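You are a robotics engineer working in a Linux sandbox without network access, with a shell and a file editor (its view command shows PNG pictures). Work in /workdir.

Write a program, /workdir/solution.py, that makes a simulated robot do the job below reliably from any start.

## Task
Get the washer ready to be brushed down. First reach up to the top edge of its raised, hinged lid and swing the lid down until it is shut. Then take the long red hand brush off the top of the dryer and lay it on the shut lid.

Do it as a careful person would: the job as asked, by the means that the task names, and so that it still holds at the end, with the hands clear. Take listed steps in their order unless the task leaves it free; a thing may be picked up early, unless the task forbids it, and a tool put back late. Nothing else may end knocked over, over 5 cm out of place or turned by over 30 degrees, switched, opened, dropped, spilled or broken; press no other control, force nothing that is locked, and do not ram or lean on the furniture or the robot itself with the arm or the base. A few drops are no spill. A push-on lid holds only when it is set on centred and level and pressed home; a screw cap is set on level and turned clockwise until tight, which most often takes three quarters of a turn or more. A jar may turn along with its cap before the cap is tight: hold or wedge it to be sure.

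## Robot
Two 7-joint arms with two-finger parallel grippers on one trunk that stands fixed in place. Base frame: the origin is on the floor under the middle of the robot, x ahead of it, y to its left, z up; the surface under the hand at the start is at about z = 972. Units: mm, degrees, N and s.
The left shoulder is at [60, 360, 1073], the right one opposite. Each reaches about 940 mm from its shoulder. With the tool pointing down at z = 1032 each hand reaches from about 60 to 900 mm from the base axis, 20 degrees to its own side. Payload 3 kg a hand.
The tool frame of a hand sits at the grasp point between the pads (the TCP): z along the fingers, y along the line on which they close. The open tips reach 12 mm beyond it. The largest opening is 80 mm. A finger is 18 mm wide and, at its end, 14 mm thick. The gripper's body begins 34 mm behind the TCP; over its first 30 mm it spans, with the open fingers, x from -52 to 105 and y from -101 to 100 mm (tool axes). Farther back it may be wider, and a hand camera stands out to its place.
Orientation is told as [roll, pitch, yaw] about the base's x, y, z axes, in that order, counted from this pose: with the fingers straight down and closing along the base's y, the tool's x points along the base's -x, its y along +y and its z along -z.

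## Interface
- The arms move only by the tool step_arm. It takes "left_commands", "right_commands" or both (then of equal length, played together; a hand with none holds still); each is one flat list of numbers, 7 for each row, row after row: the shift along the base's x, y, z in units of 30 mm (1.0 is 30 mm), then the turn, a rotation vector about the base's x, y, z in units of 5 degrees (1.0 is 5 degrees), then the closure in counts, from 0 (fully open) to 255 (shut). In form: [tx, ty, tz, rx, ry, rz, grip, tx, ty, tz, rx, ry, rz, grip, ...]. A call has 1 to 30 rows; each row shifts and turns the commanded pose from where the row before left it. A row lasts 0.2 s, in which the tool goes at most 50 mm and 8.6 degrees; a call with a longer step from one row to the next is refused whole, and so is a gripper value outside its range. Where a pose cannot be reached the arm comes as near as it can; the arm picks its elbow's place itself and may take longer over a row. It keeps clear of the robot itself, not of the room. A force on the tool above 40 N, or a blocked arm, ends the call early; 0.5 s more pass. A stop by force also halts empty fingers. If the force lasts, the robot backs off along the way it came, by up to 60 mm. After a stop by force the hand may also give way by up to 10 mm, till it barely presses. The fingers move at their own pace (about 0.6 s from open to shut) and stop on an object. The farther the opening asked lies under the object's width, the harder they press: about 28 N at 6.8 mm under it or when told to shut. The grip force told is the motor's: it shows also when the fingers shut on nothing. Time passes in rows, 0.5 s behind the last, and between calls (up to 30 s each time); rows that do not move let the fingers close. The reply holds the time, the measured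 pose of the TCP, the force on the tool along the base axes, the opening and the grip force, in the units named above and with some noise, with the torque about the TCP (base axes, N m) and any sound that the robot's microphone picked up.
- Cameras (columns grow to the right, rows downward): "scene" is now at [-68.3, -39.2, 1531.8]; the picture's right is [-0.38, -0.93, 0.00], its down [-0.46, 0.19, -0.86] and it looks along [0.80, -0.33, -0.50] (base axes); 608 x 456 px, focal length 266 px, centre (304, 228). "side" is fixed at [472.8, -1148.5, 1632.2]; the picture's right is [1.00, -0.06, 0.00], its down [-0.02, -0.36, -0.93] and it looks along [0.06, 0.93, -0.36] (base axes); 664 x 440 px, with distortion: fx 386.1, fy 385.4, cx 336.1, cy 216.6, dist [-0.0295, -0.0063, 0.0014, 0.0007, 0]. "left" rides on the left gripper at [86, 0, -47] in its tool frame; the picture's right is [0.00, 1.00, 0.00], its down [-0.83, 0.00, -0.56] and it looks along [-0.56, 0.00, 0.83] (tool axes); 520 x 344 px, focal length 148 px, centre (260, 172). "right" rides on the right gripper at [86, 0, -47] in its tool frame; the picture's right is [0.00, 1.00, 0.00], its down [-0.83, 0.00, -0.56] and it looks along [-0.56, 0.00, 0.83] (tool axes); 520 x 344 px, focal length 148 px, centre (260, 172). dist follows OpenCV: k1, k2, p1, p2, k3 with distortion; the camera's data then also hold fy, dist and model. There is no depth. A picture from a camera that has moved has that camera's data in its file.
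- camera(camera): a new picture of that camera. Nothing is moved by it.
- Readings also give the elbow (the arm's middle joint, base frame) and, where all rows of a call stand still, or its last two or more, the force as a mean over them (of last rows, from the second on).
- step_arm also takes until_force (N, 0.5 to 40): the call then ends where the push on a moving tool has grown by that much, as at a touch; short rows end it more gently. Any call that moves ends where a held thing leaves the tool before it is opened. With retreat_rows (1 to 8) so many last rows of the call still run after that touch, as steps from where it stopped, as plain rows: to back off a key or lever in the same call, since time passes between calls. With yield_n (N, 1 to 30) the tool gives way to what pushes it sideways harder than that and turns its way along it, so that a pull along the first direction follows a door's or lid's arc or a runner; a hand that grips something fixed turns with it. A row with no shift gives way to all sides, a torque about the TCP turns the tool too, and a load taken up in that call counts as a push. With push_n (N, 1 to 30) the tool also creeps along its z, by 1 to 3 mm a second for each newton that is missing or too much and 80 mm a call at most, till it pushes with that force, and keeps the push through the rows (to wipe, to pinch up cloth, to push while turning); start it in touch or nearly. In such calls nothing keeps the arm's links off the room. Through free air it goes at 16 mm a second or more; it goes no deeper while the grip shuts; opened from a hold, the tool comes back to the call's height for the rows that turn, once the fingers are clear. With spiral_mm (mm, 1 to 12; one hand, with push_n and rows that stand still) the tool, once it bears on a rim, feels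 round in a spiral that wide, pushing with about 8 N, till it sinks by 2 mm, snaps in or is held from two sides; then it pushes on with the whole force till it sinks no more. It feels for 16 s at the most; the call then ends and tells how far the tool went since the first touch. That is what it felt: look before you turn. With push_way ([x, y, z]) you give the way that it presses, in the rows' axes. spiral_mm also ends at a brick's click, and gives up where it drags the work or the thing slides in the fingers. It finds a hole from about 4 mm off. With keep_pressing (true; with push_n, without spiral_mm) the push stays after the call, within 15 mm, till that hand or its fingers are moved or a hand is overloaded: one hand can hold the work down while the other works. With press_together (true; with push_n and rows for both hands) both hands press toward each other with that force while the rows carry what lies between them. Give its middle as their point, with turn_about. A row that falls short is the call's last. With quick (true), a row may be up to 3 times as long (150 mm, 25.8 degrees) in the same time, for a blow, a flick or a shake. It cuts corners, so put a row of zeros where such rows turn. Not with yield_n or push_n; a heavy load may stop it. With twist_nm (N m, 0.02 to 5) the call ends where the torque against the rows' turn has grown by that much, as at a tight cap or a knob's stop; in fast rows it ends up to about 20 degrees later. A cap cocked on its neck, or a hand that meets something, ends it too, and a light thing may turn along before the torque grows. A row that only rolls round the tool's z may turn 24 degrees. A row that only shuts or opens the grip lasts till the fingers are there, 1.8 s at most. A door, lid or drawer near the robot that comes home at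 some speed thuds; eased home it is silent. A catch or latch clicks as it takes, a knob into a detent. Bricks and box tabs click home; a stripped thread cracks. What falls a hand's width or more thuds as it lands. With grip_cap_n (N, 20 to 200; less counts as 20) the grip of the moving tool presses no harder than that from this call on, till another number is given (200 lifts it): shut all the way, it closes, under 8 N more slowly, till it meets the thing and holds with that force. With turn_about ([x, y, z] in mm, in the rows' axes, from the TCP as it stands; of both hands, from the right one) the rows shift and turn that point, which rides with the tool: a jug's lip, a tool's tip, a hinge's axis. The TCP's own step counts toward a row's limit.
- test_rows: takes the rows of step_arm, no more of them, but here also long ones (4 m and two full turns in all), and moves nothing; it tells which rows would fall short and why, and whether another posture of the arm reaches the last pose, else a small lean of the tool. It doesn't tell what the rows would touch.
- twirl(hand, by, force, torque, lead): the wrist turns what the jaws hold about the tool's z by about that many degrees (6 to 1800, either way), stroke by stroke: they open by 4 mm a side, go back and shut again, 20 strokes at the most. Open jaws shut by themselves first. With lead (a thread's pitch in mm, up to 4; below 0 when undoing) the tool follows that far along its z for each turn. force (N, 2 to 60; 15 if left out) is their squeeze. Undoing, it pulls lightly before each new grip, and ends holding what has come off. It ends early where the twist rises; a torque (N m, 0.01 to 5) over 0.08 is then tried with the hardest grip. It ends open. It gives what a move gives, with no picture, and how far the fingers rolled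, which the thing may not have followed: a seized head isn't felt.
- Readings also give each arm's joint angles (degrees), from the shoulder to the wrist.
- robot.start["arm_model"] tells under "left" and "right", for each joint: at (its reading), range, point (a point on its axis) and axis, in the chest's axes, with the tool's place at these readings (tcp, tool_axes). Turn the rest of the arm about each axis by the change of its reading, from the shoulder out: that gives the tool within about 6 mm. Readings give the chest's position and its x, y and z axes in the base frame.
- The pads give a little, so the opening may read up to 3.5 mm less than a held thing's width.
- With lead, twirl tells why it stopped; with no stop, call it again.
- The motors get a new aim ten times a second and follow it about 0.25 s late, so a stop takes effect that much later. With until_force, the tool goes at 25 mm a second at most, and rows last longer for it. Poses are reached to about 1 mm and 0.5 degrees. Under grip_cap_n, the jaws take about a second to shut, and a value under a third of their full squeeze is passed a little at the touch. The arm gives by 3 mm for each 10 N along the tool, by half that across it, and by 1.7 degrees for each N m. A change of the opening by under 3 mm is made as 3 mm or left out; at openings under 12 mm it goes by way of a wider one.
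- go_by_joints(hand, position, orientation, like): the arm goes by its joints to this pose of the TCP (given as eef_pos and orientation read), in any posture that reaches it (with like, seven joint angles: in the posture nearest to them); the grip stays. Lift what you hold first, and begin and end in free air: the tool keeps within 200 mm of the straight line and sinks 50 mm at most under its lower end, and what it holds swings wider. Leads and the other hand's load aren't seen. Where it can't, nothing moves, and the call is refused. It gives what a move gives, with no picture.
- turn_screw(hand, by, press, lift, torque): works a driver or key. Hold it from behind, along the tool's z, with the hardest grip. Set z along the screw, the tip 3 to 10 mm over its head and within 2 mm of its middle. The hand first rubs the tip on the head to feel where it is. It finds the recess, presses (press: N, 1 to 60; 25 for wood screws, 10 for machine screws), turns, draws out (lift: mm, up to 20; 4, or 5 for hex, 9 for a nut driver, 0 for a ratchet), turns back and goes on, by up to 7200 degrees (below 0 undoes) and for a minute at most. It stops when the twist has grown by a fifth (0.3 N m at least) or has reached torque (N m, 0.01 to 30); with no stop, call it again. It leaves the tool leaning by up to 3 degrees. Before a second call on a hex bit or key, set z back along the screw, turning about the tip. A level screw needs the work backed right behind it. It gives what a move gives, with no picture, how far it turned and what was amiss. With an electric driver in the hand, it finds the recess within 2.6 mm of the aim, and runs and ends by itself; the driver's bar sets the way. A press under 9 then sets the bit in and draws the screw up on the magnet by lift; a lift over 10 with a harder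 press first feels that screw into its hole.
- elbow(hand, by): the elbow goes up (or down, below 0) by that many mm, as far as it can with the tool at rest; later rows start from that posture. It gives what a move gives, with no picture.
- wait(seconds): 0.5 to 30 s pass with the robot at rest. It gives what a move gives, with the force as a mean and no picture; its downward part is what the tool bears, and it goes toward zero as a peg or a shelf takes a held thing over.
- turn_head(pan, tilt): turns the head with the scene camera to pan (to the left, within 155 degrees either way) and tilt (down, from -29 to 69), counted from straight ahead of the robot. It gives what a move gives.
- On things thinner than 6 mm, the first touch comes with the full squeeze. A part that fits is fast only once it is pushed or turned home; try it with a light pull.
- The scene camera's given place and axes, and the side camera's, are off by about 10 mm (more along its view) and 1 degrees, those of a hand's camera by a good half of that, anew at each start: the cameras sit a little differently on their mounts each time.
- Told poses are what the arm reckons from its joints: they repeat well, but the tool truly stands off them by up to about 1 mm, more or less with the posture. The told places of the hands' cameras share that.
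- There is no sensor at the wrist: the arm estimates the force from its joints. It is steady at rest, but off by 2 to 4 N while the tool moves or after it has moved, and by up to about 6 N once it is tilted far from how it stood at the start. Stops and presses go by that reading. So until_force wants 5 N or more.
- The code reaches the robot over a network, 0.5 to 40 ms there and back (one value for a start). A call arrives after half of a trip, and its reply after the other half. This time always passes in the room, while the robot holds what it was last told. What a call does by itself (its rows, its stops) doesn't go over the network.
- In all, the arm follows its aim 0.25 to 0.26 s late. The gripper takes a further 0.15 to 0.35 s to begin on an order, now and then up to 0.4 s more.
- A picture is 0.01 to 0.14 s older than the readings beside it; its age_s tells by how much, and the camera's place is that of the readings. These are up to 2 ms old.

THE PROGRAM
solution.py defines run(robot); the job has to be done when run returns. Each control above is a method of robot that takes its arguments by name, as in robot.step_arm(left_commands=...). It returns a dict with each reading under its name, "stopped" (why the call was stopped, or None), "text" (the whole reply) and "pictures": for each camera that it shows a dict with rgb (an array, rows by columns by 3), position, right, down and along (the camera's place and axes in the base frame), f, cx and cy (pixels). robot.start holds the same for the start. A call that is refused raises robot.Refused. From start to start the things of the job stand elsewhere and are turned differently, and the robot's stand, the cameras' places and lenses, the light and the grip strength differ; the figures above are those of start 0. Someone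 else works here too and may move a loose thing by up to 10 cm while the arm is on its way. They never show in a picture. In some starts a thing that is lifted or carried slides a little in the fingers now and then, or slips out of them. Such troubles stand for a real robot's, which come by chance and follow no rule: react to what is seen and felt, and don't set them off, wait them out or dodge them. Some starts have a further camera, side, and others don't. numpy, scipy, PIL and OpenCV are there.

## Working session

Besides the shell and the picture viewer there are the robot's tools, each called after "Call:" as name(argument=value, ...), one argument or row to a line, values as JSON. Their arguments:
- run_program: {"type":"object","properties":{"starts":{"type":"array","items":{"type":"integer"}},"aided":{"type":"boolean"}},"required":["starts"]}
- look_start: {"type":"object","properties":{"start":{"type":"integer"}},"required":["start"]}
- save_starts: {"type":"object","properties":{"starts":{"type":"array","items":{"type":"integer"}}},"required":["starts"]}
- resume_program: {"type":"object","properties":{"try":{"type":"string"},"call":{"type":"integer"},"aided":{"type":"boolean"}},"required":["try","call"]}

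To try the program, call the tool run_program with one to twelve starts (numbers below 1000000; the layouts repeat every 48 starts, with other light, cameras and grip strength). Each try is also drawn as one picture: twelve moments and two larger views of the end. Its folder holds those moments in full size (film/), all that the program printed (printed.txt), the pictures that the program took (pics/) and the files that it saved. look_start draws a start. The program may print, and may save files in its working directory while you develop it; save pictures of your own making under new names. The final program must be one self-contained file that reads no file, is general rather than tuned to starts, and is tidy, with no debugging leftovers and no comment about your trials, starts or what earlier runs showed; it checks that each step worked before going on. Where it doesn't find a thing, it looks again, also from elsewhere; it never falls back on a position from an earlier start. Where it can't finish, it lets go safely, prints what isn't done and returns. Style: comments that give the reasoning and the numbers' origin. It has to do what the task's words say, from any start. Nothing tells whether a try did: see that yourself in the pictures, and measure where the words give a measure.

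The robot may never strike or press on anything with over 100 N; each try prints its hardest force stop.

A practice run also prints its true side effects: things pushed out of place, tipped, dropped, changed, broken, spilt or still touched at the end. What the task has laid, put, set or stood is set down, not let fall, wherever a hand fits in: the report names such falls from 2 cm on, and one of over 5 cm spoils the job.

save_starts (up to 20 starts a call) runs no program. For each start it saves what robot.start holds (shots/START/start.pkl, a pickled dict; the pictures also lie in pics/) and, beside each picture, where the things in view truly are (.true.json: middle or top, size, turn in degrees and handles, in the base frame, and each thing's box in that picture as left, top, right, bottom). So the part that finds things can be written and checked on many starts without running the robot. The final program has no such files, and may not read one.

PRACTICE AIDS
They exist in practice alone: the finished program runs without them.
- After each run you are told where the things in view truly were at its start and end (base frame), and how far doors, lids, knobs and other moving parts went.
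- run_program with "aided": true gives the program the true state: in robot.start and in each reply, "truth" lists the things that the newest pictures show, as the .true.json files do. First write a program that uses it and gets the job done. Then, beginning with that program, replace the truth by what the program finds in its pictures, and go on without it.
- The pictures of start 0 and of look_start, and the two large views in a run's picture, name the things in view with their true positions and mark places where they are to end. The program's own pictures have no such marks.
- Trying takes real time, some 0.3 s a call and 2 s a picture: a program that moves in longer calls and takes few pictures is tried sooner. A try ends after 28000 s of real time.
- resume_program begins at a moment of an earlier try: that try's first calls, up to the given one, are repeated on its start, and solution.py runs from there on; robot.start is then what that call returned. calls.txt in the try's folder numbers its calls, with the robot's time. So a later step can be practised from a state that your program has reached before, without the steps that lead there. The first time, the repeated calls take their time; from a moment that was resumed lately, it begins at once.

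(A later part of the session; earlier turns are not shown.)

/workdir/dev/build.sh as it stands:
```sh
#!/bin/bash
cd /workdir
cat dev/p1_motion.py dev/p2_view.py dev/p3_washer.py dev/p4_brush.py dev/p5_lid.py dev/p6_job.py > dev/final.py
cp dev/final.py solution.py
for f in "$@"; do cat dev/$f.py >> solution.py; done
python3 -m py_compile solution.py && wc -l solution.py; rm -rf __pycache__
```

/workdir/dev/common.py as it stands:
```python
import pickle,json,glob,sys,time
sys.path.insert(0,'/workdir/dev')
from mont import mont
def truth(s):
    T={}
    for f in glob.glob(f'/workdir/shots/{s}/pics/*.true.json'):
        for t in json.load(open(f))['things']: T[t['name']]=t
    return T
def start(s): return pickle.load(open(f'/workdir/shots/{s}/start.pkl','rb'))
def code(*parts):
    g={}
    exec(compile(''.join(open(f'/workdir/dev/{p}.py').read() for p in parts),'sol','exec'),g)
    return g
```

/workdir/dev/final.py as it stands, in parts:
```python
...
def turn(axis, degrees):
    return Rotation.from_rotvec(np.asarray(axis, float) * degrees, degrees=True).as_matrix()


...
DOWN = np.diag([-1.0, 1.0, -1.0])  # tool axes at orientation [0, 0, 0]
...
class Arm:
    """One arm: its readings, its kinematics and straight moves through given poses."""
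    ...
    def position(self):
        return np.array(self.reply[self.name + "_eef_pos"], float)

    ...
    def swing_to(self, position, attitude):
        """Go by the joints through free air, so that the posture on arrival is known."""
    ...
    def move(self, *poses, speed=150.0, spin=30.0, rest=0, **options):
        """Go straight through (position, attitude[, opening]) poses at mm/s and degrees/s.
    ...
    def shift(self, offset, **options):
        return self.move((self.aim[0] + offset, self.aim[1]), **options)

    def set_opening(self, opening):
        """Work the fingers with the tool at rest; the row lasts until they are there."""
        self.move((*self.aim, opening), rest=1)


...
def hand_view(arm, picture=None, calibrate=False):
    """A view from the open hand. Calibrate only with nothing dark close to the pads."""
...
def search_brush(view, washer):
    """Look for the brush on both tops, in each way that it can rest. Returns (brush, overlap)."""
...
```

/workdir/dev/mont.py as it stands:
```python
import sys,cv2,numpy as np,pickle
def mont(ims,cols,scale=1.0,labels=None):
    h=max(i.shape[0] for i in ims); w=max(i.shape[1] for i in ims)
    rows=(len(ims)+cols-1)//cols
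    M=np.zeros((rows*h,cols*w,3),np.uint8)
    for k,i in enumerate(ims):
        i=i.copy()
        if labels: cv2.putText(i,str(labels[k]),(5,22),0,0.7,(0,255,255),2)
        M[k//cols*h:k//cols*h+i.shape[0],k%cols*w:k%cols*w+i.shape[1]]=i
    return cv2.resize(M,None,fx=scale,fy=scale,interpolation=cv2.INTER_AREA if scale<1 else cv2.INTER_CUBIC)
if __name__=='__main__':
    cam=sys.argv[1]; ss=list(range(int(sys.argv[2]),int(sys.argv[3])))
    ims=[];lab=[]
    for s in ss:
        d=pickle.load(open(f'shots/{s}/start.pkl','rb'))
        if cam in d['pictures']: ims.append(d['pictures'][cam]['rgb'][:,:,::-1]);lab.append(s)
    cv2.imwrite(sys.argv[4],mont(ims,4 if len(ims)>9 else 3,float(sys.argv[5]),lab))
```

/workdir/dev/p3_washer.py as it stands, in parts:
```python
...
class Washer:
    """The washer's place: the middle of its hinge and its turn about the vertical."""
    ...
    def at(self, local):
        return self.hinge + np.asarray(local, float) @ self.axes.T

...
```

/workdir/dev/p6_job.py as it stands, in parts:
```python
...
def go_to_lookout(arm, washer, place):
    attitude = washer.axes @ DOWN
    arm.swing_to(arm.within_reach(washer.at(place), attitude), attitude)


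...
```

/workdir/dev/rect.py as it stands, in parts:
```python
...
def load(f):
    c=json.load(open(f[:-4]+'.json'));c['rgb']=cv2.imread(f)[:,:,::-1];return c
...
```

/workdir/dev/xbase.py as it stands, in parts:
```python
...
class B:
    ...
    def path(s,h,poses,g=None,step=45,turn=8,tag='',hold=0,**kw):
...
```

View /workdir/runs/012_start8/film.png

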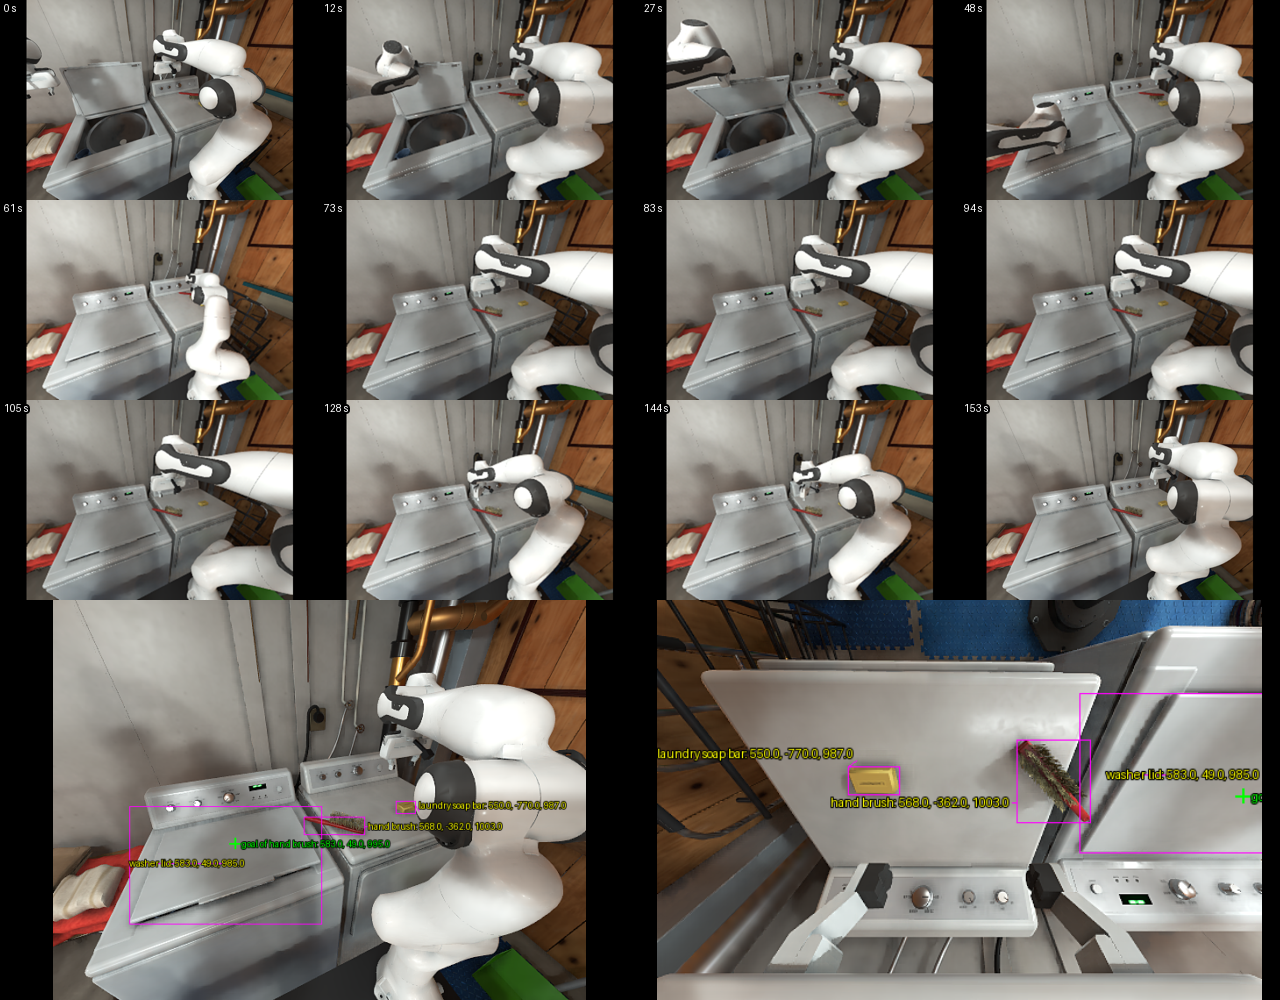

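```bash
cd /workdir && for s in 5 7; do echo == $s; sed -n '/press_lid/,$p' runs/012_start$s/log.txt | grep -v -e search_brush -e fit_brush -e plan_grasp -e find_mount -e plan_carry| sed 's/stopped in row/@/; s/the force on the tool changed.*/touch/; s/; the comm.*//' | cut -c1-170; done; echo == 8;  grep -n -e stopped runs/012_start8/log.txt | cut -c1-250; grep -n -i "force" runs/012_start8/calls.txt | cut -c1-200 | head
```

```text
== 5
press_lid -> True [0.0s]
  54.1 left swing_to [ 339.6  549.8 1372.8] err[-0.5 -0.2 -0.3] F[-0.9, 0.2, 0.9] w80.0 q[-32 -31  -1 104  -1 108 -33]  
  57.1 right swing_to [ 687.3 -659.6 1137.4] err[ 0.3 -0.  -0.4] F[-0.3, 0.5, -0.9] w80.0 q[-26  27   1  72   0  82 -73]  
  58.8 right move [ 688.6 -665.2 1069.1] err[-0.3 -0.2  0.3] F[0.8, 0.9, -0.6] w80.0 q[-26  28   1  80   0  72 -73]  
  61.2 right move [ 688.6 -665.1 1024.6] err[-0.3 -0.1  0.8] F[0.4, 1.1, -0.9] w80.0 q[-26  29   1  84   0  67 -73]  
  62.9 right move [ 688.8 -665.3 1024.4] err[-0.1 -0.3  0.6] F[0.6, 0.7, -1.1] w36.1 q[-26  29   1  84   0  66 -73]  
  64.0 right move [ 688.5 -665.  1068.7] err[-0.4  0.  -0.1] F[-0.7, 0.4, -3.0] w36.1 q[-26  28   1  80   0  72 -73]  
  71.7 right move [ 610.2   10.  1069.3] err[0. 0. 0.] F[-0.2, 0.6, -1.9] w0.0 q[ 13  22  25  91 -10  69  -8] @ 4 (right hand): the held thing left the tool
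  73.4 right move [ 610.    10.1 1069.3] err[-0.2  0.1  0. ] F[0.0, 0.8, -1.9] w80.0 q[ 13  22  25  91 -10  69  -8]  
  75.0 right move [ 610.2   10.2 1157.2] err[ 0.   0.2 -0.6] F[0.7, 0.6, -1.1] w80.0 q[14 21 25 79 -9 82 -8]  
carry -> False [0.0s]
  76.8 right swing_to [ 587.9  -31.4 1157.7] err[-0.3  0.4 -0.1] F[0.9, 1.3, -0.6] w80.0 q[32 11  0 92  0 77 -8]  
  78.8 right move [ 587.5  -31.9 1062.5] err[-0.3 -0.3 -0.3] F[-0.4, 0.5, -1.5] w80.0 q[ 32  13   0 103   0  64  -9]  
  81.2 right move [ 587.3  -31.9 1017.9] err[-0.5 -0.3  0.1] F[-0.1, 0.9, -1.8] w80.0 q[ 31  15   1 106   0  58  -9]  
  83.0 right move [ 587.3  -31.9 1018. ] err[-0.5 -0.3  0.2] F[0.0, 0.7, -1.3] w60.5 q[ 31  15   1 106   0  58  -9]  
  84.1 right move [ 587.1  -31.9 1042.9] err[0. 0. 0.] F[0.7, 0.0, -1.6] w50.6 q[ 31  14   1 105   0  62  -9] @ 2 (right hand): the held thing left the tool
  85.2 right move [ 587.4  -31.9 1039.9] err[0. 0. 0.] F[-0.3, 0.6, -0.3] w0.0 q[ 31  14   1 105   0  61  -9] @ 1 (right hand): touch
  86.7 right move [ 586.8  -31.4 1030.6] err[0. 0. 0.] F[-0.3, 0.6, 1.6] w0.0 q[ 31  14   1 106   0  59  -8] @ 1 (right hand): touch
set_down -> True [0.0s]
  88.2 right move [ 587.2  -32.2 1030.4] err[ 0.4 -0.8 -0.2] F[-0.9, 0.8, 2.3] w79.8 q[ 31  14   1 106   0  60  -8]  
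  89.9 right move [ 587.8  -31.9 1157.4] err[ 1.  -0.5 -0.4] F[0.4, 0.8, -1.1] w80.0 q[30 11  2 92  0 77 -9]  
carry -> False [0.0s]
  91.1 right swing_to [ 612.9  -65.4 1157.6] err[-0.2 -0.3 -0.2] F[-0.2, 0.3, -0.5] w80.0 q[ 28  12   0  90   0  78 -14]  
  93.1 right move [ 613.5  -63.8 1062.7] err[-0.  -0.4 -0.1] F[0.1, 0.9, -1.2] w80.0 q[ 28  14   1 101   0  65 -14]  
  95.4 right move [ 613.4  -63.5 1017.7] err[-0.1 -0.1 -0.1] F[-0.5, 0.9, -0.2] w80.0 q[ 28  16   1 105   0  59 -14]  
  97.5 right move [ 613.4  -63.5 1018. ] err[-0.1 -0.1  0.2] F[-0.8, 1.1, -0.1] w60.5 q[ 28  16   1 105   0  59 -14]  
  98.4 right move [ 612.8  -63.5 1042.7] err[-0.7 -0.1 -0.1] F[-0.3, 0.5, -4.1] w60.5 q[ 27  15   1 103   0  62 -14]  
  100.4 right move [ 611.8   23.6 1042.6] err[0. 0. 0.] F[0.7, 0.7, -0.9] w0.7 q[32 23  4 91 -2 66 -6] @ 6 (right hand): the held thing left the tool
  102.2 right move [ 611.7   23.5 1042.6] err[-0.1 -0.1  0. ] F[0.6, 0.7, -0.7] w80.0 q[32 23  3 91 -2 66 -6]  
  103.9 right move [ 611.6   23.3 1157.4] err[-0.2 -0.3 -0.4] F[0.7, -0.3, -0.2] w80.0 q[32 21  4 77 -2 82 -6]  
carry -> False [0.0s]
  105.2 right swing_to [ 615.7  -27.4 1157.5] err[-0.1  0.2 -0.3] F[0.4, 1.6, -0.1] w80.0 q[29 16  3 84 -1 80 -9]  
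  107.3 right move [ 615.9  -26.3 1062.6] err[ 0.1  0.2 -0.2] F[-0.7, 1.2, -0.7] w80.0 q[28 18  3 96 -1 66 -9]  
  109.7 right move [ 615.8  -27.  1018.4] err[ 0.  -0.5  0.6] F[-0.4, 0.9, 0.1] w80.0 q[28 20  3 99 -1 61 -9]  
  111.5 right move [ 615.5  -27.  1017.9] err[-0.3 -0.5  0.1] F[-0.5, 0.4, -0.1] w60.5 q[ 28  20   3 100  -1  61  -9]  
  112.4 right move [ 614.8  -26.8 1043. ] err[-1.  -0.3  0.2] F[0.0, 1.0, -3.4] w60.5 q[28 19  3 98 -1 64 -9]  
  114.0 right move [ 611.3   23.7 1042.9] err[-0.7  0.2  0.1] F[0.1, 0.6, -3.6] w60.5 q[31 23  5 91 -2 66 -5]  
  116.0 right move [ 612.    23.  1018.1] err[0. 0. 0.] F[0.7, 0.6, -3.4] w60.5 q[33 24  2 93 -1 63 -6] @ 2 (right hand): touch
set_down -> True [0.0s]
  117.3 right move [ 612.    23.  1018.2] err[0.  0.  0.1] F[0.6, 0.6, -1.2] w80.0 q[33 24  2 93 -1 63 -6]  
  119.3 right move [ 611.2   23.4 1157.7] err[-0.8  0.4 -0.1] F[-0.3, 0.4, -0.5] w80.0 q[32 22  3 77 -1 82 -6]  
carry -> True [0.0s]
  120.5 left swing_to [ 340.3  549.9 1372.9] err[ 0.2 -0.1 -0.2] F[-1.3, -1.2, -1.0] w80.0 q[-32 -31  -1 103  -1 108 -34]  
  123.9 right swing_to [ 454.7 -638.  1275. ] err[1.1 0.9 0.2] F[-0.5, 1.0, -0.6] w80.0 q[-34 -13   0 103   0  90 -35]  
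== 7
press_lid -> True [0.0s]
  52.1 left swing_to [ 339.9  550.3 1373.3] err[-0.1  0.4  0.1] F[0.3, 0.2, 0.3] w80.0 q[-32 -31  -1 104   0 107 -33]  
  55.4 right swing_to [ 839.  -356.  1138.2] err[-0.  -0.3 -0.3] F[-1.2, -1.6, 1.4] w80.0 q[ -2  42   2  49   2  80 -76]  
  57.8 right move [ 870.4 -361.9 1069.6] err[0.2 0.7 0.1] F[1.2, -0.4, 1.9] w80.0 q[  1  46   0  54  -3  66 -74]  
  60.1 right move [ 870.2 -362.2 1024.4] err[-0.   0.4 -0.1] F[0.5, 0.3, 3.9] w80.0 q[  1  46   0  60  -4  60 -74]  
  62.2 right move [ 870.3 -362.6 1024.6] err[ 0.1 -0.   0.1] F[1.5, 0.4, 3.6] w37.8 q[  1  46   0  60  -4  60 -74]  
  63.3 right move [ 870.4 -362.7 1069.4] err[ 0.2 -0.1 -0.1] F[-0.6, 0.3, -1.3] w37.8 q[  1  46   0  54  -4  67 -74]  
  71.4 right move [ 556.4  229.8 1069.4] err[-0.1  0.2 -0.1] F[0.3, -3.2, 0.7] w37.8 q[ 44  50  14  43 -11  87 -22]  
  73.5 right move [ 556.4  230.  1044.3] err[0. 0. 0.] F[1.5, -1.0, 1.5] w37.8 q[ 43  49  14  49 -10  82 -22] @ 2 (right hand): touch
set_down -> True [0.0s]
  75.5 right move [ 555.6  229.7 1043.7] err[-0.8 -0.3 -0.6] F[1.2, -1.7, 1.5] w80.0 q[ 43  49  14  50 -10  82 -22]  
  77.3 right move [ 527.8  195.3 1157.8] err[ 0.4 -0.3 -0.7] F[1.0, 0.3, 2.5] w80.0 q[ 42  37  15  53  -9  91 -22]  
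carry -> True [0.0s]
  79.7 right swing_to [ 559.4 -287.5 1275.5] err[-0.1 -0.6 -0. ] F[0.5, -0.9, 2.1] w80.0 q[13 -9 -5 99 -1 90  9]  
  83.3 left swing_to [ 565.8  226.9 1159. ] err[ 0.2 -0.4  0.5] F[0.5, 1.1, -0.4] w80.0 q[ 10  -7   4 113   0  74  89]  
  85.3 left move [ 568.4  224.8 1063.6] err[-0.5  0.1  0.1] F[0.6, 0.6, -0.1] w80.0 q[ 10  -3   5 123   0  60  89]  
  87.7 left move [ 568.8  224.6 1018.4] err[-0.1 -0.1 -0.1] F[1.1, 0.5, -0.4] w80.0 q[ 10   0   5 127   0  54  90]  
  89.5 left move [ 568.7  224.7 1018.7] err[-0.2  0.   0.2] F[1.2, 0.5, -0.6] w60.4 q[ 10   0   5 127   0  54  90]  
  90.5 left move [ 568.2  224.6 1043.4] err[-0.7 -0.1 -0.1] F[-0.1, 0.3, -3.2] w60.2 q[ 10  -2   5 125   0  57  89]  
  93.4 left move [ 695.5  388.1 1043.1] err[0. 0. 0.] F[0.8, 0.8, -0.5] w12.2 q[  4  17  -8 100   2  63  70] @ 11 (left hand): the held thing left the tool
  94.5 left move [ 695.6  387.7 1040.4] err[0. 0. 0.] F[1.2, 1.6, 1.0] w0.0 q[  4  17  -8 101   2  63  70] @ 1 (left hand): touch
  95.7 left move [ 695.7  387.6 1040.4] err[0. 0. 0.] F[0.6, 1.5, 0.8] w0.0 q[  4  17  -8 101   3  63  70] @ 1 (left hand): touch
set_down -> True [0.0s]
  97.5 left move [ 695.2  387.9 1039.7] err[-0.5  0.3 -0.7] F[0.2, 0.9, -0.3] w79.8 q[  4  17  -8 101   2  63  70]  
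  99.2 left move [ 695.2  388.  1157.6] err[-0.5  0.4 -0.9] F[1.4, 0.6, -0.9] w79.8 q[ 4 14 -8 88  2 79 71]  
carry -> False [0.0s]
  100.5 left swing_to [ 684.   354.5 1158.5] err[-0.1  0.5 -0. ] F[1.5, 0.5, 0.3] w79.8 q[ 1 12 -1 91  0 78 74]  
  102.5 left move [ 684.5  354.3 1064. ] err[0.4 0.4 0.5] F[-0.3, 0.1, 0.1] w79.8 q[  1  14  -1 102   0  65  74]  
  104.9 left move [ 684.2  354.1 1018.2] err[ 0.1  0.2 -0.3] F[0.0, 0.3, 0.8] w79.8 q[  2  16  -1 105   0  59  74]  
  106.7 left move [ 684.1  354.1 1018.3] err[-0.   0.2 -0.2] F[-0.1, 0.3, 1.0] w60.4 q[  2  16  -1 105   0  59  74]  
  107.7 left move [ 683.8  354.4 1043.2] err[-0.3  0.5 -0.3] F[0.6, 0.9, -2.4] w60.4 q[  2  14  -1 104   0  62  74]  
  109.0 left move [ 695.4  387.2 1043.5] err[-0.5  0.  -0. ] F[-0.3, 0.6, -2.3] w60.4 q[  0  17  -2 100   1  63  71]  
  111.0 left move [ 696.4  387.5 1018.3] err[0. 0. 0.] F[0.6, 1.5, -0.3] w60.4 q[  0  18  -2 103   1  59  71] @ 2 (left hand): touch
set_down -> True [0.0s]
  112.4 left move [ 696.4  387.5 1018.3] err[0. 0. 0.] F[0.2, 0.9, -0.4] w80.0 q[  0  18  -2 103   1  59  71]  
  114.3 left move [ 695.1  387.5 1157.6] err[-1.3  0.  -0.9] F[0.5, 0.6, -0.7] w80.0 q[ 0 14 -3 88  1 78 71]  
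carry -> True [0.0s]
  117.9 left swing_to [ 340.1  550.2 1373.3] err[0.1 0.3 0.1] F[0.9, 0.1, -1.1] w80.0 q[-32 -31  -1 104  -1 107 -33]  
  118.8 right swing_to [ 559.5 -286.7 1275.5] err[-0.   0.2 -0. ] F[0.0, -1.8, 1.7] w80.0 q[14 -9 -5 99 -1 90  9]  
== 8
14:  13.6 left move [ 791.5  139.1 1362.4] err[0. 0. 0.] F[-1.9, -0.6, 0.4] w80.0 q[ 19  14  -1  82 -33  30 -52] stopped in row 1 (left hand): the force on the tool changed by as much as was asked; the commanded pose now li 
28:  43.9 left move [ 416.2  136.8 1004.3] err[0. 0. 0.] F[-4.1, -0.5, 2.8] w0.2 q[ 32 -17   0 148   0  49 -58] stopped in row 15 (left hand): the force on the tool passed its limit at 40 N (the readings are from after the ['heard: click']
30:  47.8 left move [ 417.3  136.8 1004.2] err[0. 0. 0.] F[-2.7, -0.8, 1.6] w0.0 q[ 32 -17   0 147   0  49 -58] stopped in row 12 (left hand): the force on the tool changed by as much as was asked; the commanded pose now l 
46:  66.6 right move [ 599.2 -382.6 1067.7] err[0. 0. 0.] F[-0.6, -0.5, -0.8] w0.0 q[-15  -1  13 120   0  61 -67] stopped in row 21 (right hand): the held thing left the tool; the commanded pose is now the measured one 
```

```bash
cd /workdir && ls runs/012_start8/pics/*.png | head -30; tail -n 75 runs/012_start8/calls.txt | cut -c1-150 | head -70
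```

```text
runs/012_start8/pics/000_left.png
runs/012_start8/pics/000_right.png
runs/012_start8/pics/000_scene.png
runs/012_start8/pics/000_side.png
runs/012_start8/pics/003_left.png
runs/012_start8/pics/006_left.png
runs/012_start8/pics/033_right.png
runs/012_start8/pics/036_right.png
runs/012_start8/pics/038_right.png
runs/012_start8/pics/047_right.png
runs/012_start8/pics/050_right.png
runs/012_start8/pics/052_right.png
runs/012_start8/pics/053_right.png
runs/012_start8/pics/056_right.png
runs/012_start8/pics/058_right.png
runs/012_start8/pics/059_right.png
runs/012_start8/pics/062_right.png
runs/012_start8/pics/064_right.png
runs/012_start8/pics/065_right.png
runs/012_start8/pics/068_right.png
runs/012_start8/pics/070_right.png
runs/012_start8/pics/071_right.png
runs/012_start8/pics/074_right.png
runs/012_start8/pics/076_right.png
runs/012_start8/pics/077_right.png
runs/012_start8/pics/080_right.png
runs/012_start8/pics/082_right.png
runs/012_start8/pics/083_right.png
runs/012_start8/pics/086_right.png
runs/012_start8/pics/088_right.png
37 69.8 s camera
38 72.8 s go_by_joints
39 72.8 s camera
40 75.4 s go_by_joints
41 75.4 s camera
42 75.8 s camera
43 78.2 s go_by_joints
44 78.2 s camera
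45 80.8 s go_by_joints
46 80.8 s camera
47 81.1 s camera
48 83.5 s go_by_joints
49 83.5 s camera
50 86.0 s go_by_joints
51 86.1 s camera
52 86.4 s camera
53 88.8 s go_by_joints
54 88.8 s camera
55 91.3 s go_by_joints
56 91.3 s camera
57 91.6 s camera
58 94.0 s go_by_joints
59 94.0 s camera
60 96.6 s go_by_joints
61 96.6 s camera
62 96.9 s camera
63 99.3 s go_by_joints
64 99.3 s camera
65 101.9 s go_by_joints
66 101.9 s camera
67 102.1 s camera
68 104.5 s go_by_joints
69 104.5 s camera
70 107.0 s go_by_joints
71 107.0 s camera
72 107.3 s camera
73 109.7 s go_by_joints
74 109.7 s camera
75 112.0 s go_by_joints
76 112.0 s camera
77 112.4 s camera
78 113.9 s go_by_joints
79 113.9 s camera
80 114.3 s camera
81 116.3 s go_by_joints
82 119.8 s go_by_joints
83 119.8 s camera
84 119.9 s camera
85 122.4 s go_by_joints
86 122.4 s camera
87 125.4 s go_by_joints
88 127.8 s go_by_joints
89 127.8 s camera
90 128.1 s camera
91 131.2 s go_by_joints
92 131.2 s camera
93 133.8 s go_by_joints
94 133.8 s camera
95 134.1 s camera
96 136.5 s go_by_joints
97 136.5 s camera
98 139.1 s go_by_joints
99 139.1 s camera
100 139.4 s camera
101 141.8 s go_by_joints
102 141.8 s camera
103 144.4 s go_by_joints
104 144.4 s camera
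105 144.7 s camera
106 147.2 s go_by_joints
```

```bash
cd /workdir && python3 - <<'EOF'
import sys;sys.path.insert(0,'dev')
from mont import mont
import cv2,glob
fs=['runs/012_start8/pics/%s_right.png'%n for n in('047','050','052')]
a=sorted(glob.glob('runs/012_start5/pics/*_right.png'));fs+=a[4:7]
b=sorted(glob.glob('runs/012_start7/pics/*_right.png'));fs+=b[2:5]
cv2.imwrite('dev/m1.png',mont([cv2.imread(f) for f in fs],3,1.1,[f.split('start')[1][0]+' '+f[-13:-4] for f in fs]))
EOF
sed -n 24,30p runs/012_start8/log.txt | cut -c1-330; cat runs/012_start8/pics/047_right.json
```

```text
  37.1 left move [ 369.4  137.9 1116.1] err[ 1.7  1.3 -1.1] F[-1.6, -0.4, -1.2] w79.6 q[ 30 -46  11 161 -19  40 -38]  
swing_lid -> True [0.1s]
  38.6 left swing_to [ 416.7  137.2 1133.4] err[ 0.1  0.4 -0. ] F[-3.1, -1.2, -0.6] w79.6 q[ 32 -25   0 135   0  70 -58]  
  40.3 left move [ 416.3  137.3 1033.8] err[-0.3  0.5  0.4] F[-3.3, 0.8, -1.5] w0.0 q[ 32 -19   0 145   0  54 -58]  
  43.9 left move [ 416.2  136.8 1004.3] err[0. 0. 0.] F[-4.1, -0.5, 2.8] w0.2 q[ 32 -17   0 148   0  49 -58] stopped in row 15 (left hand): the force on the tool passed its limit at 40 N (the readings are from after the ['heard: click']
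  44.8 left move [ 417.   136.5 1027.5] err[ 0.4 -0.3  0.1] F[-4.2, 0.6, -0.3] w0.0 q[ 32 -19   0 146   0  53 -58]  
  47.8 left move [ 417.3  136.8 1004.2] err[0. 0. 0.] F[-2.7, -0.8, 1.6] w0.0 q[ 32 -17   0 147   0  49 -58] stopped in row 12 (left hand): the force on the tool changed by as much as was asked; the commanded pose now l 
{"position": [561.6, -458.9, 1204.2], "right": [-0.9049, 0.4256, 0.0004], "down": [0.3518, 0.7476, 0.5633], "along": [0.2395, 0.5099, -0.8262], "f": 148.4, "cx": 260.0, "cy": 172.0, "age_s": 0.038}
```

View /workdir/dev/m1.png

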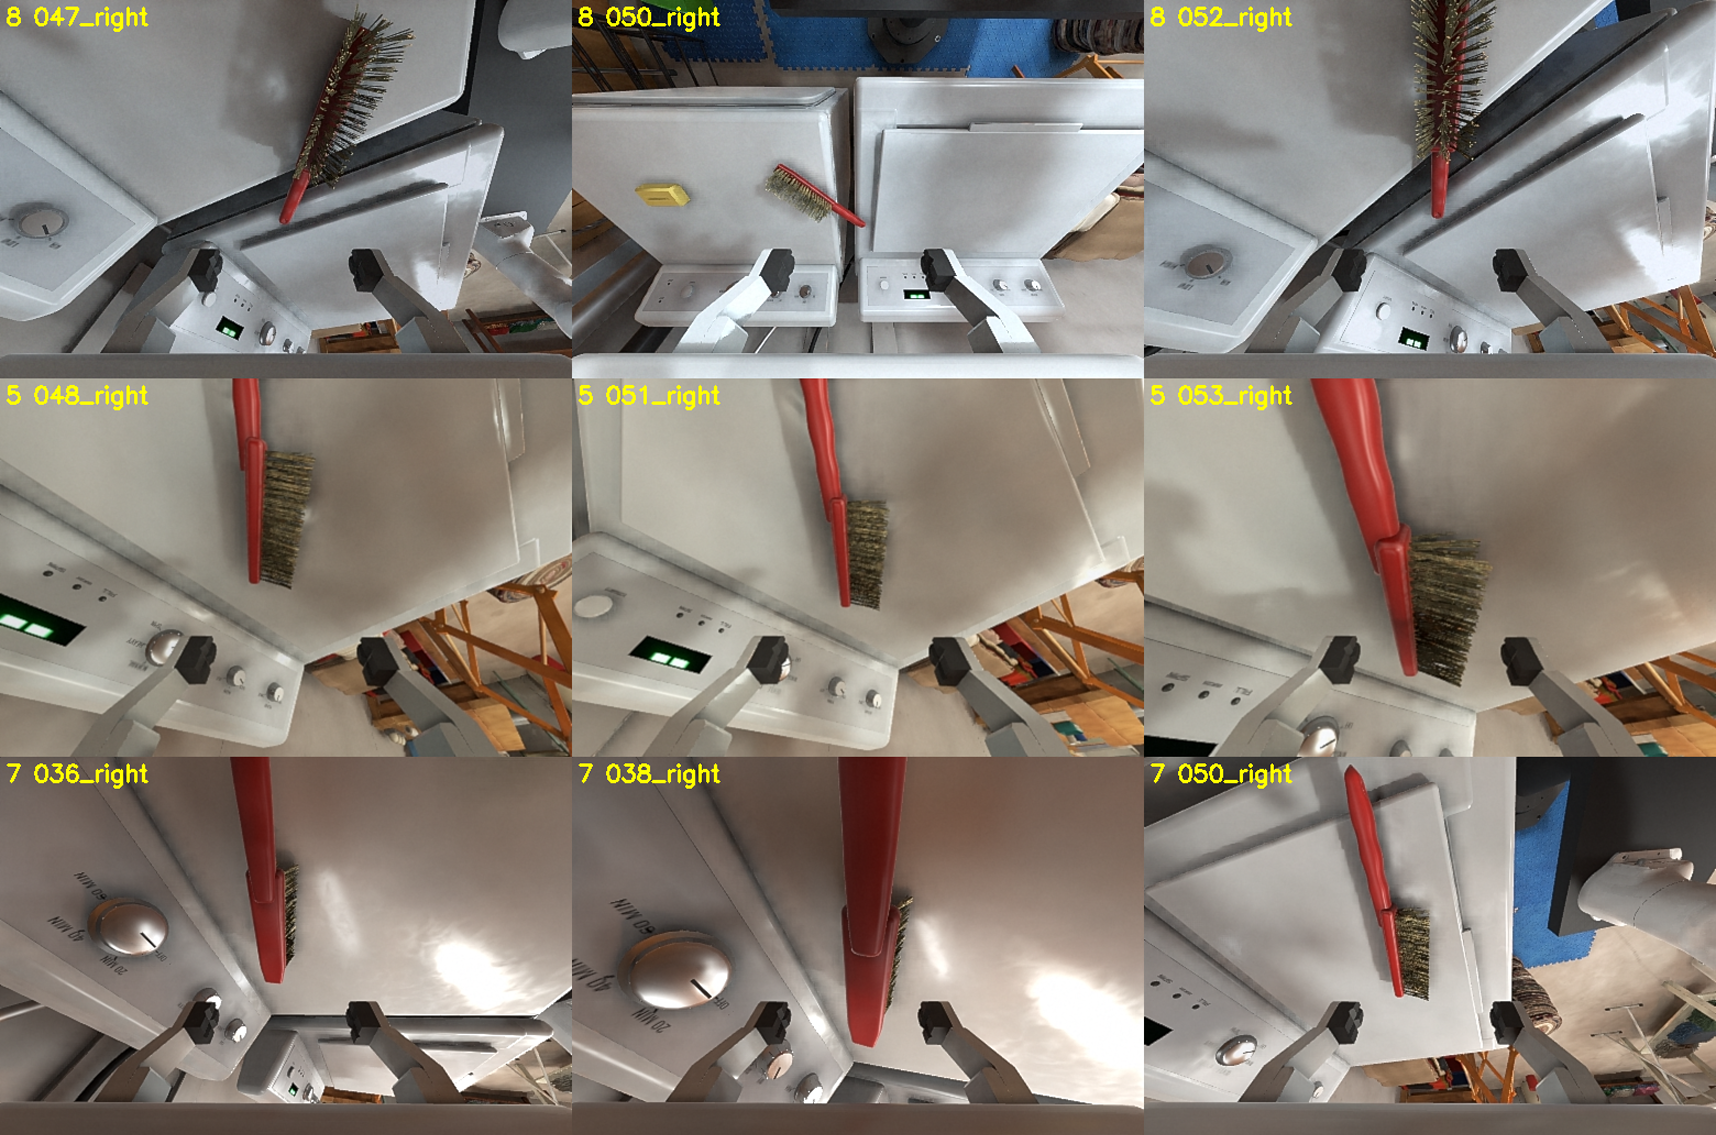

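```bash
cd /workdir && cat > dev/x.py <<'EOF'

def run(robot):
    T={t['name']:t for t in robot.start['truth']}
    W=Washer(T['washer lid']['pivot'],0)
    L,R=Arm(robot,'left'),Arm(robot,'right')
    hand_view(R,robot.start['pictures']['right'],True)
    def tr(tag):
        r=robot.camera(camera='right')
        b=[t for t in r.get('truth',[]) if t['name']=='hand brush']
        print(tag,R.reply['clock'],R.position.round(),'w',R.width,R.reply['right_gripper_force'],[(t['centre'],t['yaw'],t['tilt'],t['foot_top_z']) for t in b],(R.reply['stopped'] or '')[22:50])
    def find():
        go_to_lookout(R,W,(-330,-600,220));b,s=search_brush(hand_view(R),W);print('found',b.foot.round(),round(b.yaw),b.roll,round(s,2));return b
    def trial(tag,x,y,z,op,roll=0,drop=False):
        b=find();yaw=min((b.yaw,b.yaw+180,b.yaw-180),key=lambda a:abs(a-75))
        G=turn(Z,yaw)@DOWN;A=turn(G[:,0],roll)@G;p=b.at([x,y*np.sign(b.roll or 1),z])
        R.swing_to(p+120*Z,A);R.move((p+40*Z,A));R.move((p,A),until_force=10);R.set_opening(op);tr(tag+' shut')
        R.move((p+45*Z,A),speed=80);tr('  up')
        q=np.r_[W.at([-270,-590,0])[:2],p[2]+45]
        R.move((q,G),(q+[0,110,0],G),(q-[0,100,0],G),(q,G),speed=120);tr('  moved')
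        if drop:
            A=turn(G[:,0],drop)@G;R.move((q,A));R.move((q-60*Z,A),until_force=8)
        else: R.move((q-60*Z,G),until_force=8)
        tr('  down');R.set_opening(80);R.shift(100*Z);tr('  open')
    trial('roll14',35,0,51,0,roll=14)
    trial('roll-8',35,0,51,0,roll=-8)
    trial('tip',35,0,51,30,drop=40)
    trial('block25',35,0,25,0)
    trial('block17',45,0,17,55)
    trial('block17b',70,0,17,55)
    trial('handle',-32,-26,17,0)
EOF
dev/build.sh x
```

```text
925 solution.py
```

Call:
run_program(
  starts=[0],
  aided=true,
)

```text
start 0: the program ran to its end; ended at 149 s after 113 calls; force stops 0; side effects: none; picture: runs/013_start0/film.png
truly, at the start (base frame, mm): washer lid middle [796.0, 49.0, 1189.0], turned to 92.0 degrees (shut 0.0, open 104.0); hand brush middle [607.0, -532.0, 1011.0], turned 18.0 degrees; washer start button middle [862.0, -190.0, 1056.0], slid to -0.0 (shut 0.0, open 5.0); dryer heat dial middle [904.0, -456.0, 1058.0], turned to 0.0 degrees (shut 0.0, open 120.0)
truly, at the end (base frame, mm): washer lid middle [796.0, 49.0, 1189.0], turned to 92.0 degrees (shut 0.0, open 104.0); hand brush middle [554.0, -530.0, 1002.0], turned 15.0 degrees; laundry soap bar middle [550.0, -845.0, 987.0], turned -90.0 degrees; dryer wrinkle care dial middle [904.0, -556.0, 1058.0], turned to 0.0 degrees (shut 0.0, open 60.0); dryer heat dial middle [904.0, -456.0, 1058.0], turned to 0.0 degrees (shut 0.0, open 120.0); dryer timer dial middle [904.0, -696.0, 1058.0], turned to -0.0 degrees (shut 0.0, open 180.0)
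truly, parts that move: washer lid turns from 0 (shut) to 104 (open) degrees: 92 at the start, 92 to 92 on the way, 92 at the end; washer start button slides from 0 (shut) to 5 (open) mm: -0 at the start, -0 to -0 on the way, -0 at the end; dryer heat dial turns from 0 (shut) to 120 (open) degrees: 0 at the start, 0 to 0 on the way, 0 at the end; dryer wrinkle care dial turns from 0 (shut) to 60 (open) degrees: 0 at the start, 0 to 0 on the way, 0 at the end; dryer timer dial turns from 0 (shut) to 180 (open) degrees: -0 at the start, -0 to -0 on the way, -0 at the end; dryer start button slides from 0 (shut) to 5 (open) mm: -0 at the start, -0 to -0 on the way, -0 at the end; dryer door turns from 0 (shut) to 115 (open) degrees: 0 at the start, 0 to 0 on the way, 0 at the end
n 64.0 [ 518. -540. 1008.] w 29.7 0.1 [([515.0, -629.0, 1002.0], 22.0, 177, [955.0, 1050.0])] 
  open 67.5 [ 518. -540. 1108.] w 79.9 0.0 [([515.0, -629.0, 1002.0], 22.0, 177, [955.0, 1050.0])] 
found [ 519. -643.  972.] -157 90 0.73
block25 shut 76.1 [ 487. -656.  997.] w 21.8 27.3 [([521.0, -643.0, 1002.0], 23.0, 177, [955.0, 1050.0])] 
  up 77.3 [ 487. -657. 1042.] w 21.8 27.7 [([521.0, -643.0, 1047.0], 23.0, 176, [999.0, 1095.0])] 
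  moved 83.0 [ 518. -540. 1042.] w 21.8 28.0 [([552.0, -526.0, 1047.0], 23.0, 177, [1000.0, 1094.0])] 
  down 85.8 [ 518. -540.  997.] w 21.8 27.7 [([552.0, -526.0, 1003.0], 23.0, 177, [955.0, 1050.0])] t hand): the force on the to
  open 88.7 [ 517. -540. 1097.] w 79.9 0.1 [([552.0, -526.0, 1002.0], 23.0, 177, [955.0, 1050.0])] 
found [ 533. -500.  972.] 21 90 0.64
block17 shut 97.5 [ 575. -484. 1005.] w 55.1 0.0 [([545.0, -502.0, 1002.0], 18.0, 177, [955.0, 1050.0])] 
  up 98.5 [ 575. -484. 1033.] w 55.1 0.0 [([545.0, -502.0, 1002.0], 18.0, 177, [955.0, 1050.0])] 
  moved 103.6 [ 518. -540. 1034.] w 55.1 0.1 [([557.0, -490.0, 1002.0], 17.0, 177, [955.0, 1050.0])] 
  down 105.8 [ 518. -539. 1007.] w 55.1 0.1 [([557.0, -490.0, 1002.0], 17.0, 177, [955.0, 1050.0])] t hand): the force on the to
  open 108.4 [ 518. -539. 1107.] w 79.9 0.1 [([557.0, -490.0, 1002.0], 17.0, 177, [955.0, 1050.0])] 
found [ 557. -513.  972.] 22 -90 0.61
block17b shut 117.2 [ 622. -487. 1004.] w 55.1 0.4 [([559.0, -497.0, 1002.0], 16.0, 177, [955.0, 1050.0])] 
  up 118.1 [ 622. -487. 1034.] w 55.1 0.0 [([559.0, -497.0, 1002.0], 16.0, 177, [955.0, 1050.0])] 
  moved 123.5 [ 518. -540. 1033.] w 55.1 0.0 [([559.0, -500.0, 1002.0], 17.0, 177, [955.0, 1050.0])] 
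  down 125.6 [ 518. -540. 1007.] w 55.1 0.4 [([559.0, -500.0, 1002.0], 17.0, 177, [955.0, 1050.0])] t hand): the force on the to
  open 128.3 [ 517. -539. 1106.] w 79.9 0.2 [([559.0, -500.0, 1002.0], 17.0, 177, [955.0, 1050.0])] 
found [ 545. -474.  972.] 15 90 0.61
handle shut 136.9 [ 522. -506.  996.] w 21.8 28.0 [([558.0, -497.0, 1002.0], 15.0, 177, [955.0, 1050.0])] 
  up 138.1 [ 520. -507. 1033.] w 21.8 28.1 [([557.0, -498.0, 1038.0], 15.0, 176, [989.0, 1088.0])] 
  moved 143.0 [ 517. -540. 1033.] w 21.8 28.3 [([553.0, -531.0, 1039.0], 15.0, 176, [990.0, 1088.0])] 
  down 145.5 [ 518. -540.  996.] w 21.8 28.4 [([554.0, -531.0, 1003.0], 15.0, 177, [955.0, 1050.0])] t hand): the force on the to
  open 148.9 [ 517. -540. 1096.] w 79.5 0.1 [([554.0, -530.0, 1002.0], 15.0, 177, [955.0, 1050.0])]
```

```bash
cd /workdir && cat runs/013_start0/printed.txt | cut -c1-200
```

```text
found [ 606. -528.  972.] 19 0 0.91
roll14 shut 9.8 [ 638. -517. 1023.] w 38.0 28.2 [([606.0, -529.0, 1011.0], 18.0, 4, [971.0, 1051.0])] 
  up 10.9 [ 638. -516. 1068.] w 38.0 27.8 [([606.0, -528.0, 1056.0], 18.0, 4, [1016.0, 1096.0])] 
  moved 16.5 [ 518. -540. 1067.] w 38.0 28.2 [([485.0, -549.0, 1056.0], 19.0, 10, [1013.0, 1099.0])] 
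  down 19.3 [ 518. -540. 1023.] w 37.3 27.5 [([485.0, -550.0, 1012.0], 19.0, 8, [970.0, 1053.0])] t hand): the force on the to
  open 22.2 [ 518. -540. 1122.] w 79.9 0.1 [([515.0, -629.0, 1002.0], 22.0, 177, [955.0, 1050.0])] 
found [ 520. -643.  972.] -157 90 0.74
roll-8 shut 31.7 [ 488. -657. 1023.] w 0.0 21.9 [([515.0, -629.0, 1002.0], 22.0, 177, [955.0, 1050.0])] 
  up 32.8 [ 487. -657. 1068.] w 0.0 22.2 [([515.0, -629.0, 1002.0], 22.0, 177, [955.0, 1050.0])] 
  moved 38.4 [ 518. -539. 1068.] w 0.0 21.6 [([515.0, -629.0, 1002.0], 22.0, 177, [955.0, 1050.0])] 
  down 41.3 [ 518. -540. 1008.] w 0.0 21.7 [([515.0, -629.0, 1002.0], 22.0, 177, [955.0, 1050.0])] 
  open 44.2 [ 518. -540. 1108.] w 79.9 0.0 [([515.0, -629.0, 1002.0], 22.0, 177, [955.0, 1050.0])] 
found [ 520. -643.  972.] -157 90 0.74
tip shut 52.4 [ 488. -657. 1023.] w 29.7 0.1 [([515.0, -629.0, 1002.0], 22.0, 177, [955.0, 1050.0])] 
  up 53.6 [ 487. -657. 1068.] w 29.7 0.1 [([515.0, -629.0, 1002.0], 22.0, 177, [955.0, 1050.0])] 
  moved 59.2 [ 518. -540. 1067.] w 29.7 0.1 [([515.0, -629.0, 1002.0], 22.0, 177, [955.0, 1050.0])] 
  down 64.0 [ 518. -540. 1008.] w 29.7 0.1 [([515.0, -629.0, 1002.0], 22.0, 177, [955.0, 1050.0])] 
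  open 67.5 [ 518. -540. 1108.] w 79.9 0.0 [([515.0, -629.0, 1002.0], 22.0, 177, [955.0, 1050.0])] 
found [ 519. -643.  972.] -157 90 0.73
block25 shut 76.1 [ 487. -656.  997.] w 21.8 27.3 [([521.0, -643.0, 1002.0], 23.0, 177, [955.0, 1050.0])] 
  up 77.3 [ 487. -657. 1042.] w 21.8 27.7 [([521.0, -643.0, 1047.0], 23.0, 176, [999.0, 1095.0])] 
  moved 83.0 [ 518. -540. 1042.] w 21.8 28.0 [([552.0, -526.0, 1047.0], 23.0, 177, [1000.0, 1094.0])] 
  down 85.8 [ 518. -540.  997.] w 21.8 27.7 [([552.0, -526.0, 1003.0], 23.0, 177, [955.0, 1050.0])] t hand): the force on the to
  open 88.7 [ 517. -540. 1097.] w 79.9 0.1 [([552.0, -526.0, 1002.0], 23.0, 177, [955.0, 1050.0])] 
found [ 533. -500.  972.] 21 90 0.64
block17 shut 97.5 [ 575. -484. 1005.] w 55.1 0.0 [([545.0, -502.0, 1002.0], 18.0, 177, [955.0, 1050.0])] 
  up 98.5 [ 575. -484. 1033.] w 55.1 0.0 [([545.0, -502.0, 1002.0], 18.0, 177, [955.0, 1050.0])] 
  moved 103.6 [ 518. -540. 1034.] w 55.1 0.1 [([557.0, -490.0, 1002.0], 17.0, 177, [955.0, 1050.0])] 
  down 105.8 [ 518. -539. 1007.] w 55.1 0.1 [([557.0, -490.0, 1002.0], 17.0, 177, [955.0, 1050.0])] t hand): the force on the to
  open 108.4 [ 518. -539. 1107.] w 79.9 0.1 [([557.0, -490.0, 1002.0], 17.0, 177, [955.0, 1050.0])] 
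found [ 557. -513.  972.] 22 -90 0.61
block17b shut 117.2 [ 622. -487. 1004.] w 55.1 0.4 [([559.0, -497.0, 1002.0], 16.0, 177, [955.0, 1050.0])] 
  up 118.1 [ 622. -487. 1034.] w 55.1 0.0 [([559.0, -497.0, 1002.0], 16.0, 177, [955.0, 1050.0])] 
  moved 123.5 [ 518. -540. 1033.] w 55.1 0.0 [([559.0, -500.0, 1002.0], 17.0, 177, [955.0, 1050.0])] 
  down 125.6 [ 518. -540. 1007.] w 55.1 0.4 [([559.0, -500.0, 1002.0], 17.0, 177, [955.0, 1050.0])] t hand): the force on the to
  open 128.3 [ 517. -539. 1106.] w 79.9 0.2 [([559.0, -500.0, 1002.0], 17.0, 177, [955.0, 1050.0])] 
found [ 545. -474.  972.] 15 90 0.61
handle shut 136.9 [ 522. -506.  996.] w 21.8 28.0 [([558.0, -497.0, 1002.0], 15.0, 177, [955.0, 1050.0])] 
  up 138.1 [ 520. -507. 1033.] w 21.8 28.1 [([557.0, -498.0, 1038.0], 15.0, 176, [989.0, 1088.0])] 
  moved 143.0 [ 517. -540. 1033.] w 21.8 28.3 [([553.0, -531.0, 1039.0], 15.0, 176, [990.0, 1088.0])] 
  down 145.5 [ 518. -540.  996.] w 21.8 28.4 [([554.0, -531.0, 1003.0], 15.0, 177, [955.0, 1050.0])] t hand): the force on the to
  open 148.9 [ 517. -540. 1096.] w 79.5 0.1 [([554.0, -530.0, 1002.0], 15.0, 177, [955.0, 1050.0])] 
```

```bash
cd /workdir/dev && cat >> common.py <<'EOF'
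def loadpic(f):
    import cv2
    c=json.load(open(f[:-4]+'.json'));c['rgb']=cv2.imread(f)[:,:,::-1];return c
EOF
cat > t9.py <<'EOF'
from common import *
import cv2,numpy as np
fs=['../runs/012_start8/pics/%s_right.png'%n for n in('047','050','052')]
fs+=[sorted(glob.glob('../runs/012_start5/pics/*_right.png'))[5],sorted(glob.glob('../runs/012_start7/pics/*_right.png'))[2]]
fs+=[sorted(glob.glob('../runs/013_start0/pics/*_right.png'))[k] for k in (7,)]
fs+=['../shots/30/pics/000_right.png','../shots/22/pics/000_right.png','../shots/17/pics/000_right.png']
ims=[]
for f in fs:
    im=cv2.imread(f);b,g,r=np.moveaxis(cv2.GaussianBlur(im,(0,0),1).astype(np.float32),-1,0)
    y=np.clip(((g-b)/(g+10)-0.1)/0.15,0,1)*(r-g<0.4*r)
    o=im.copy();o[...,0]=np.maximum(o[...,0],y*255);o[...,2]=o[...,2]*(1-y)
    ims.append(o)
cv2.imwrite('m1.png',mont(ims,3,1.1))
EOF
python3 t9.py
```

```text
(no output)
```

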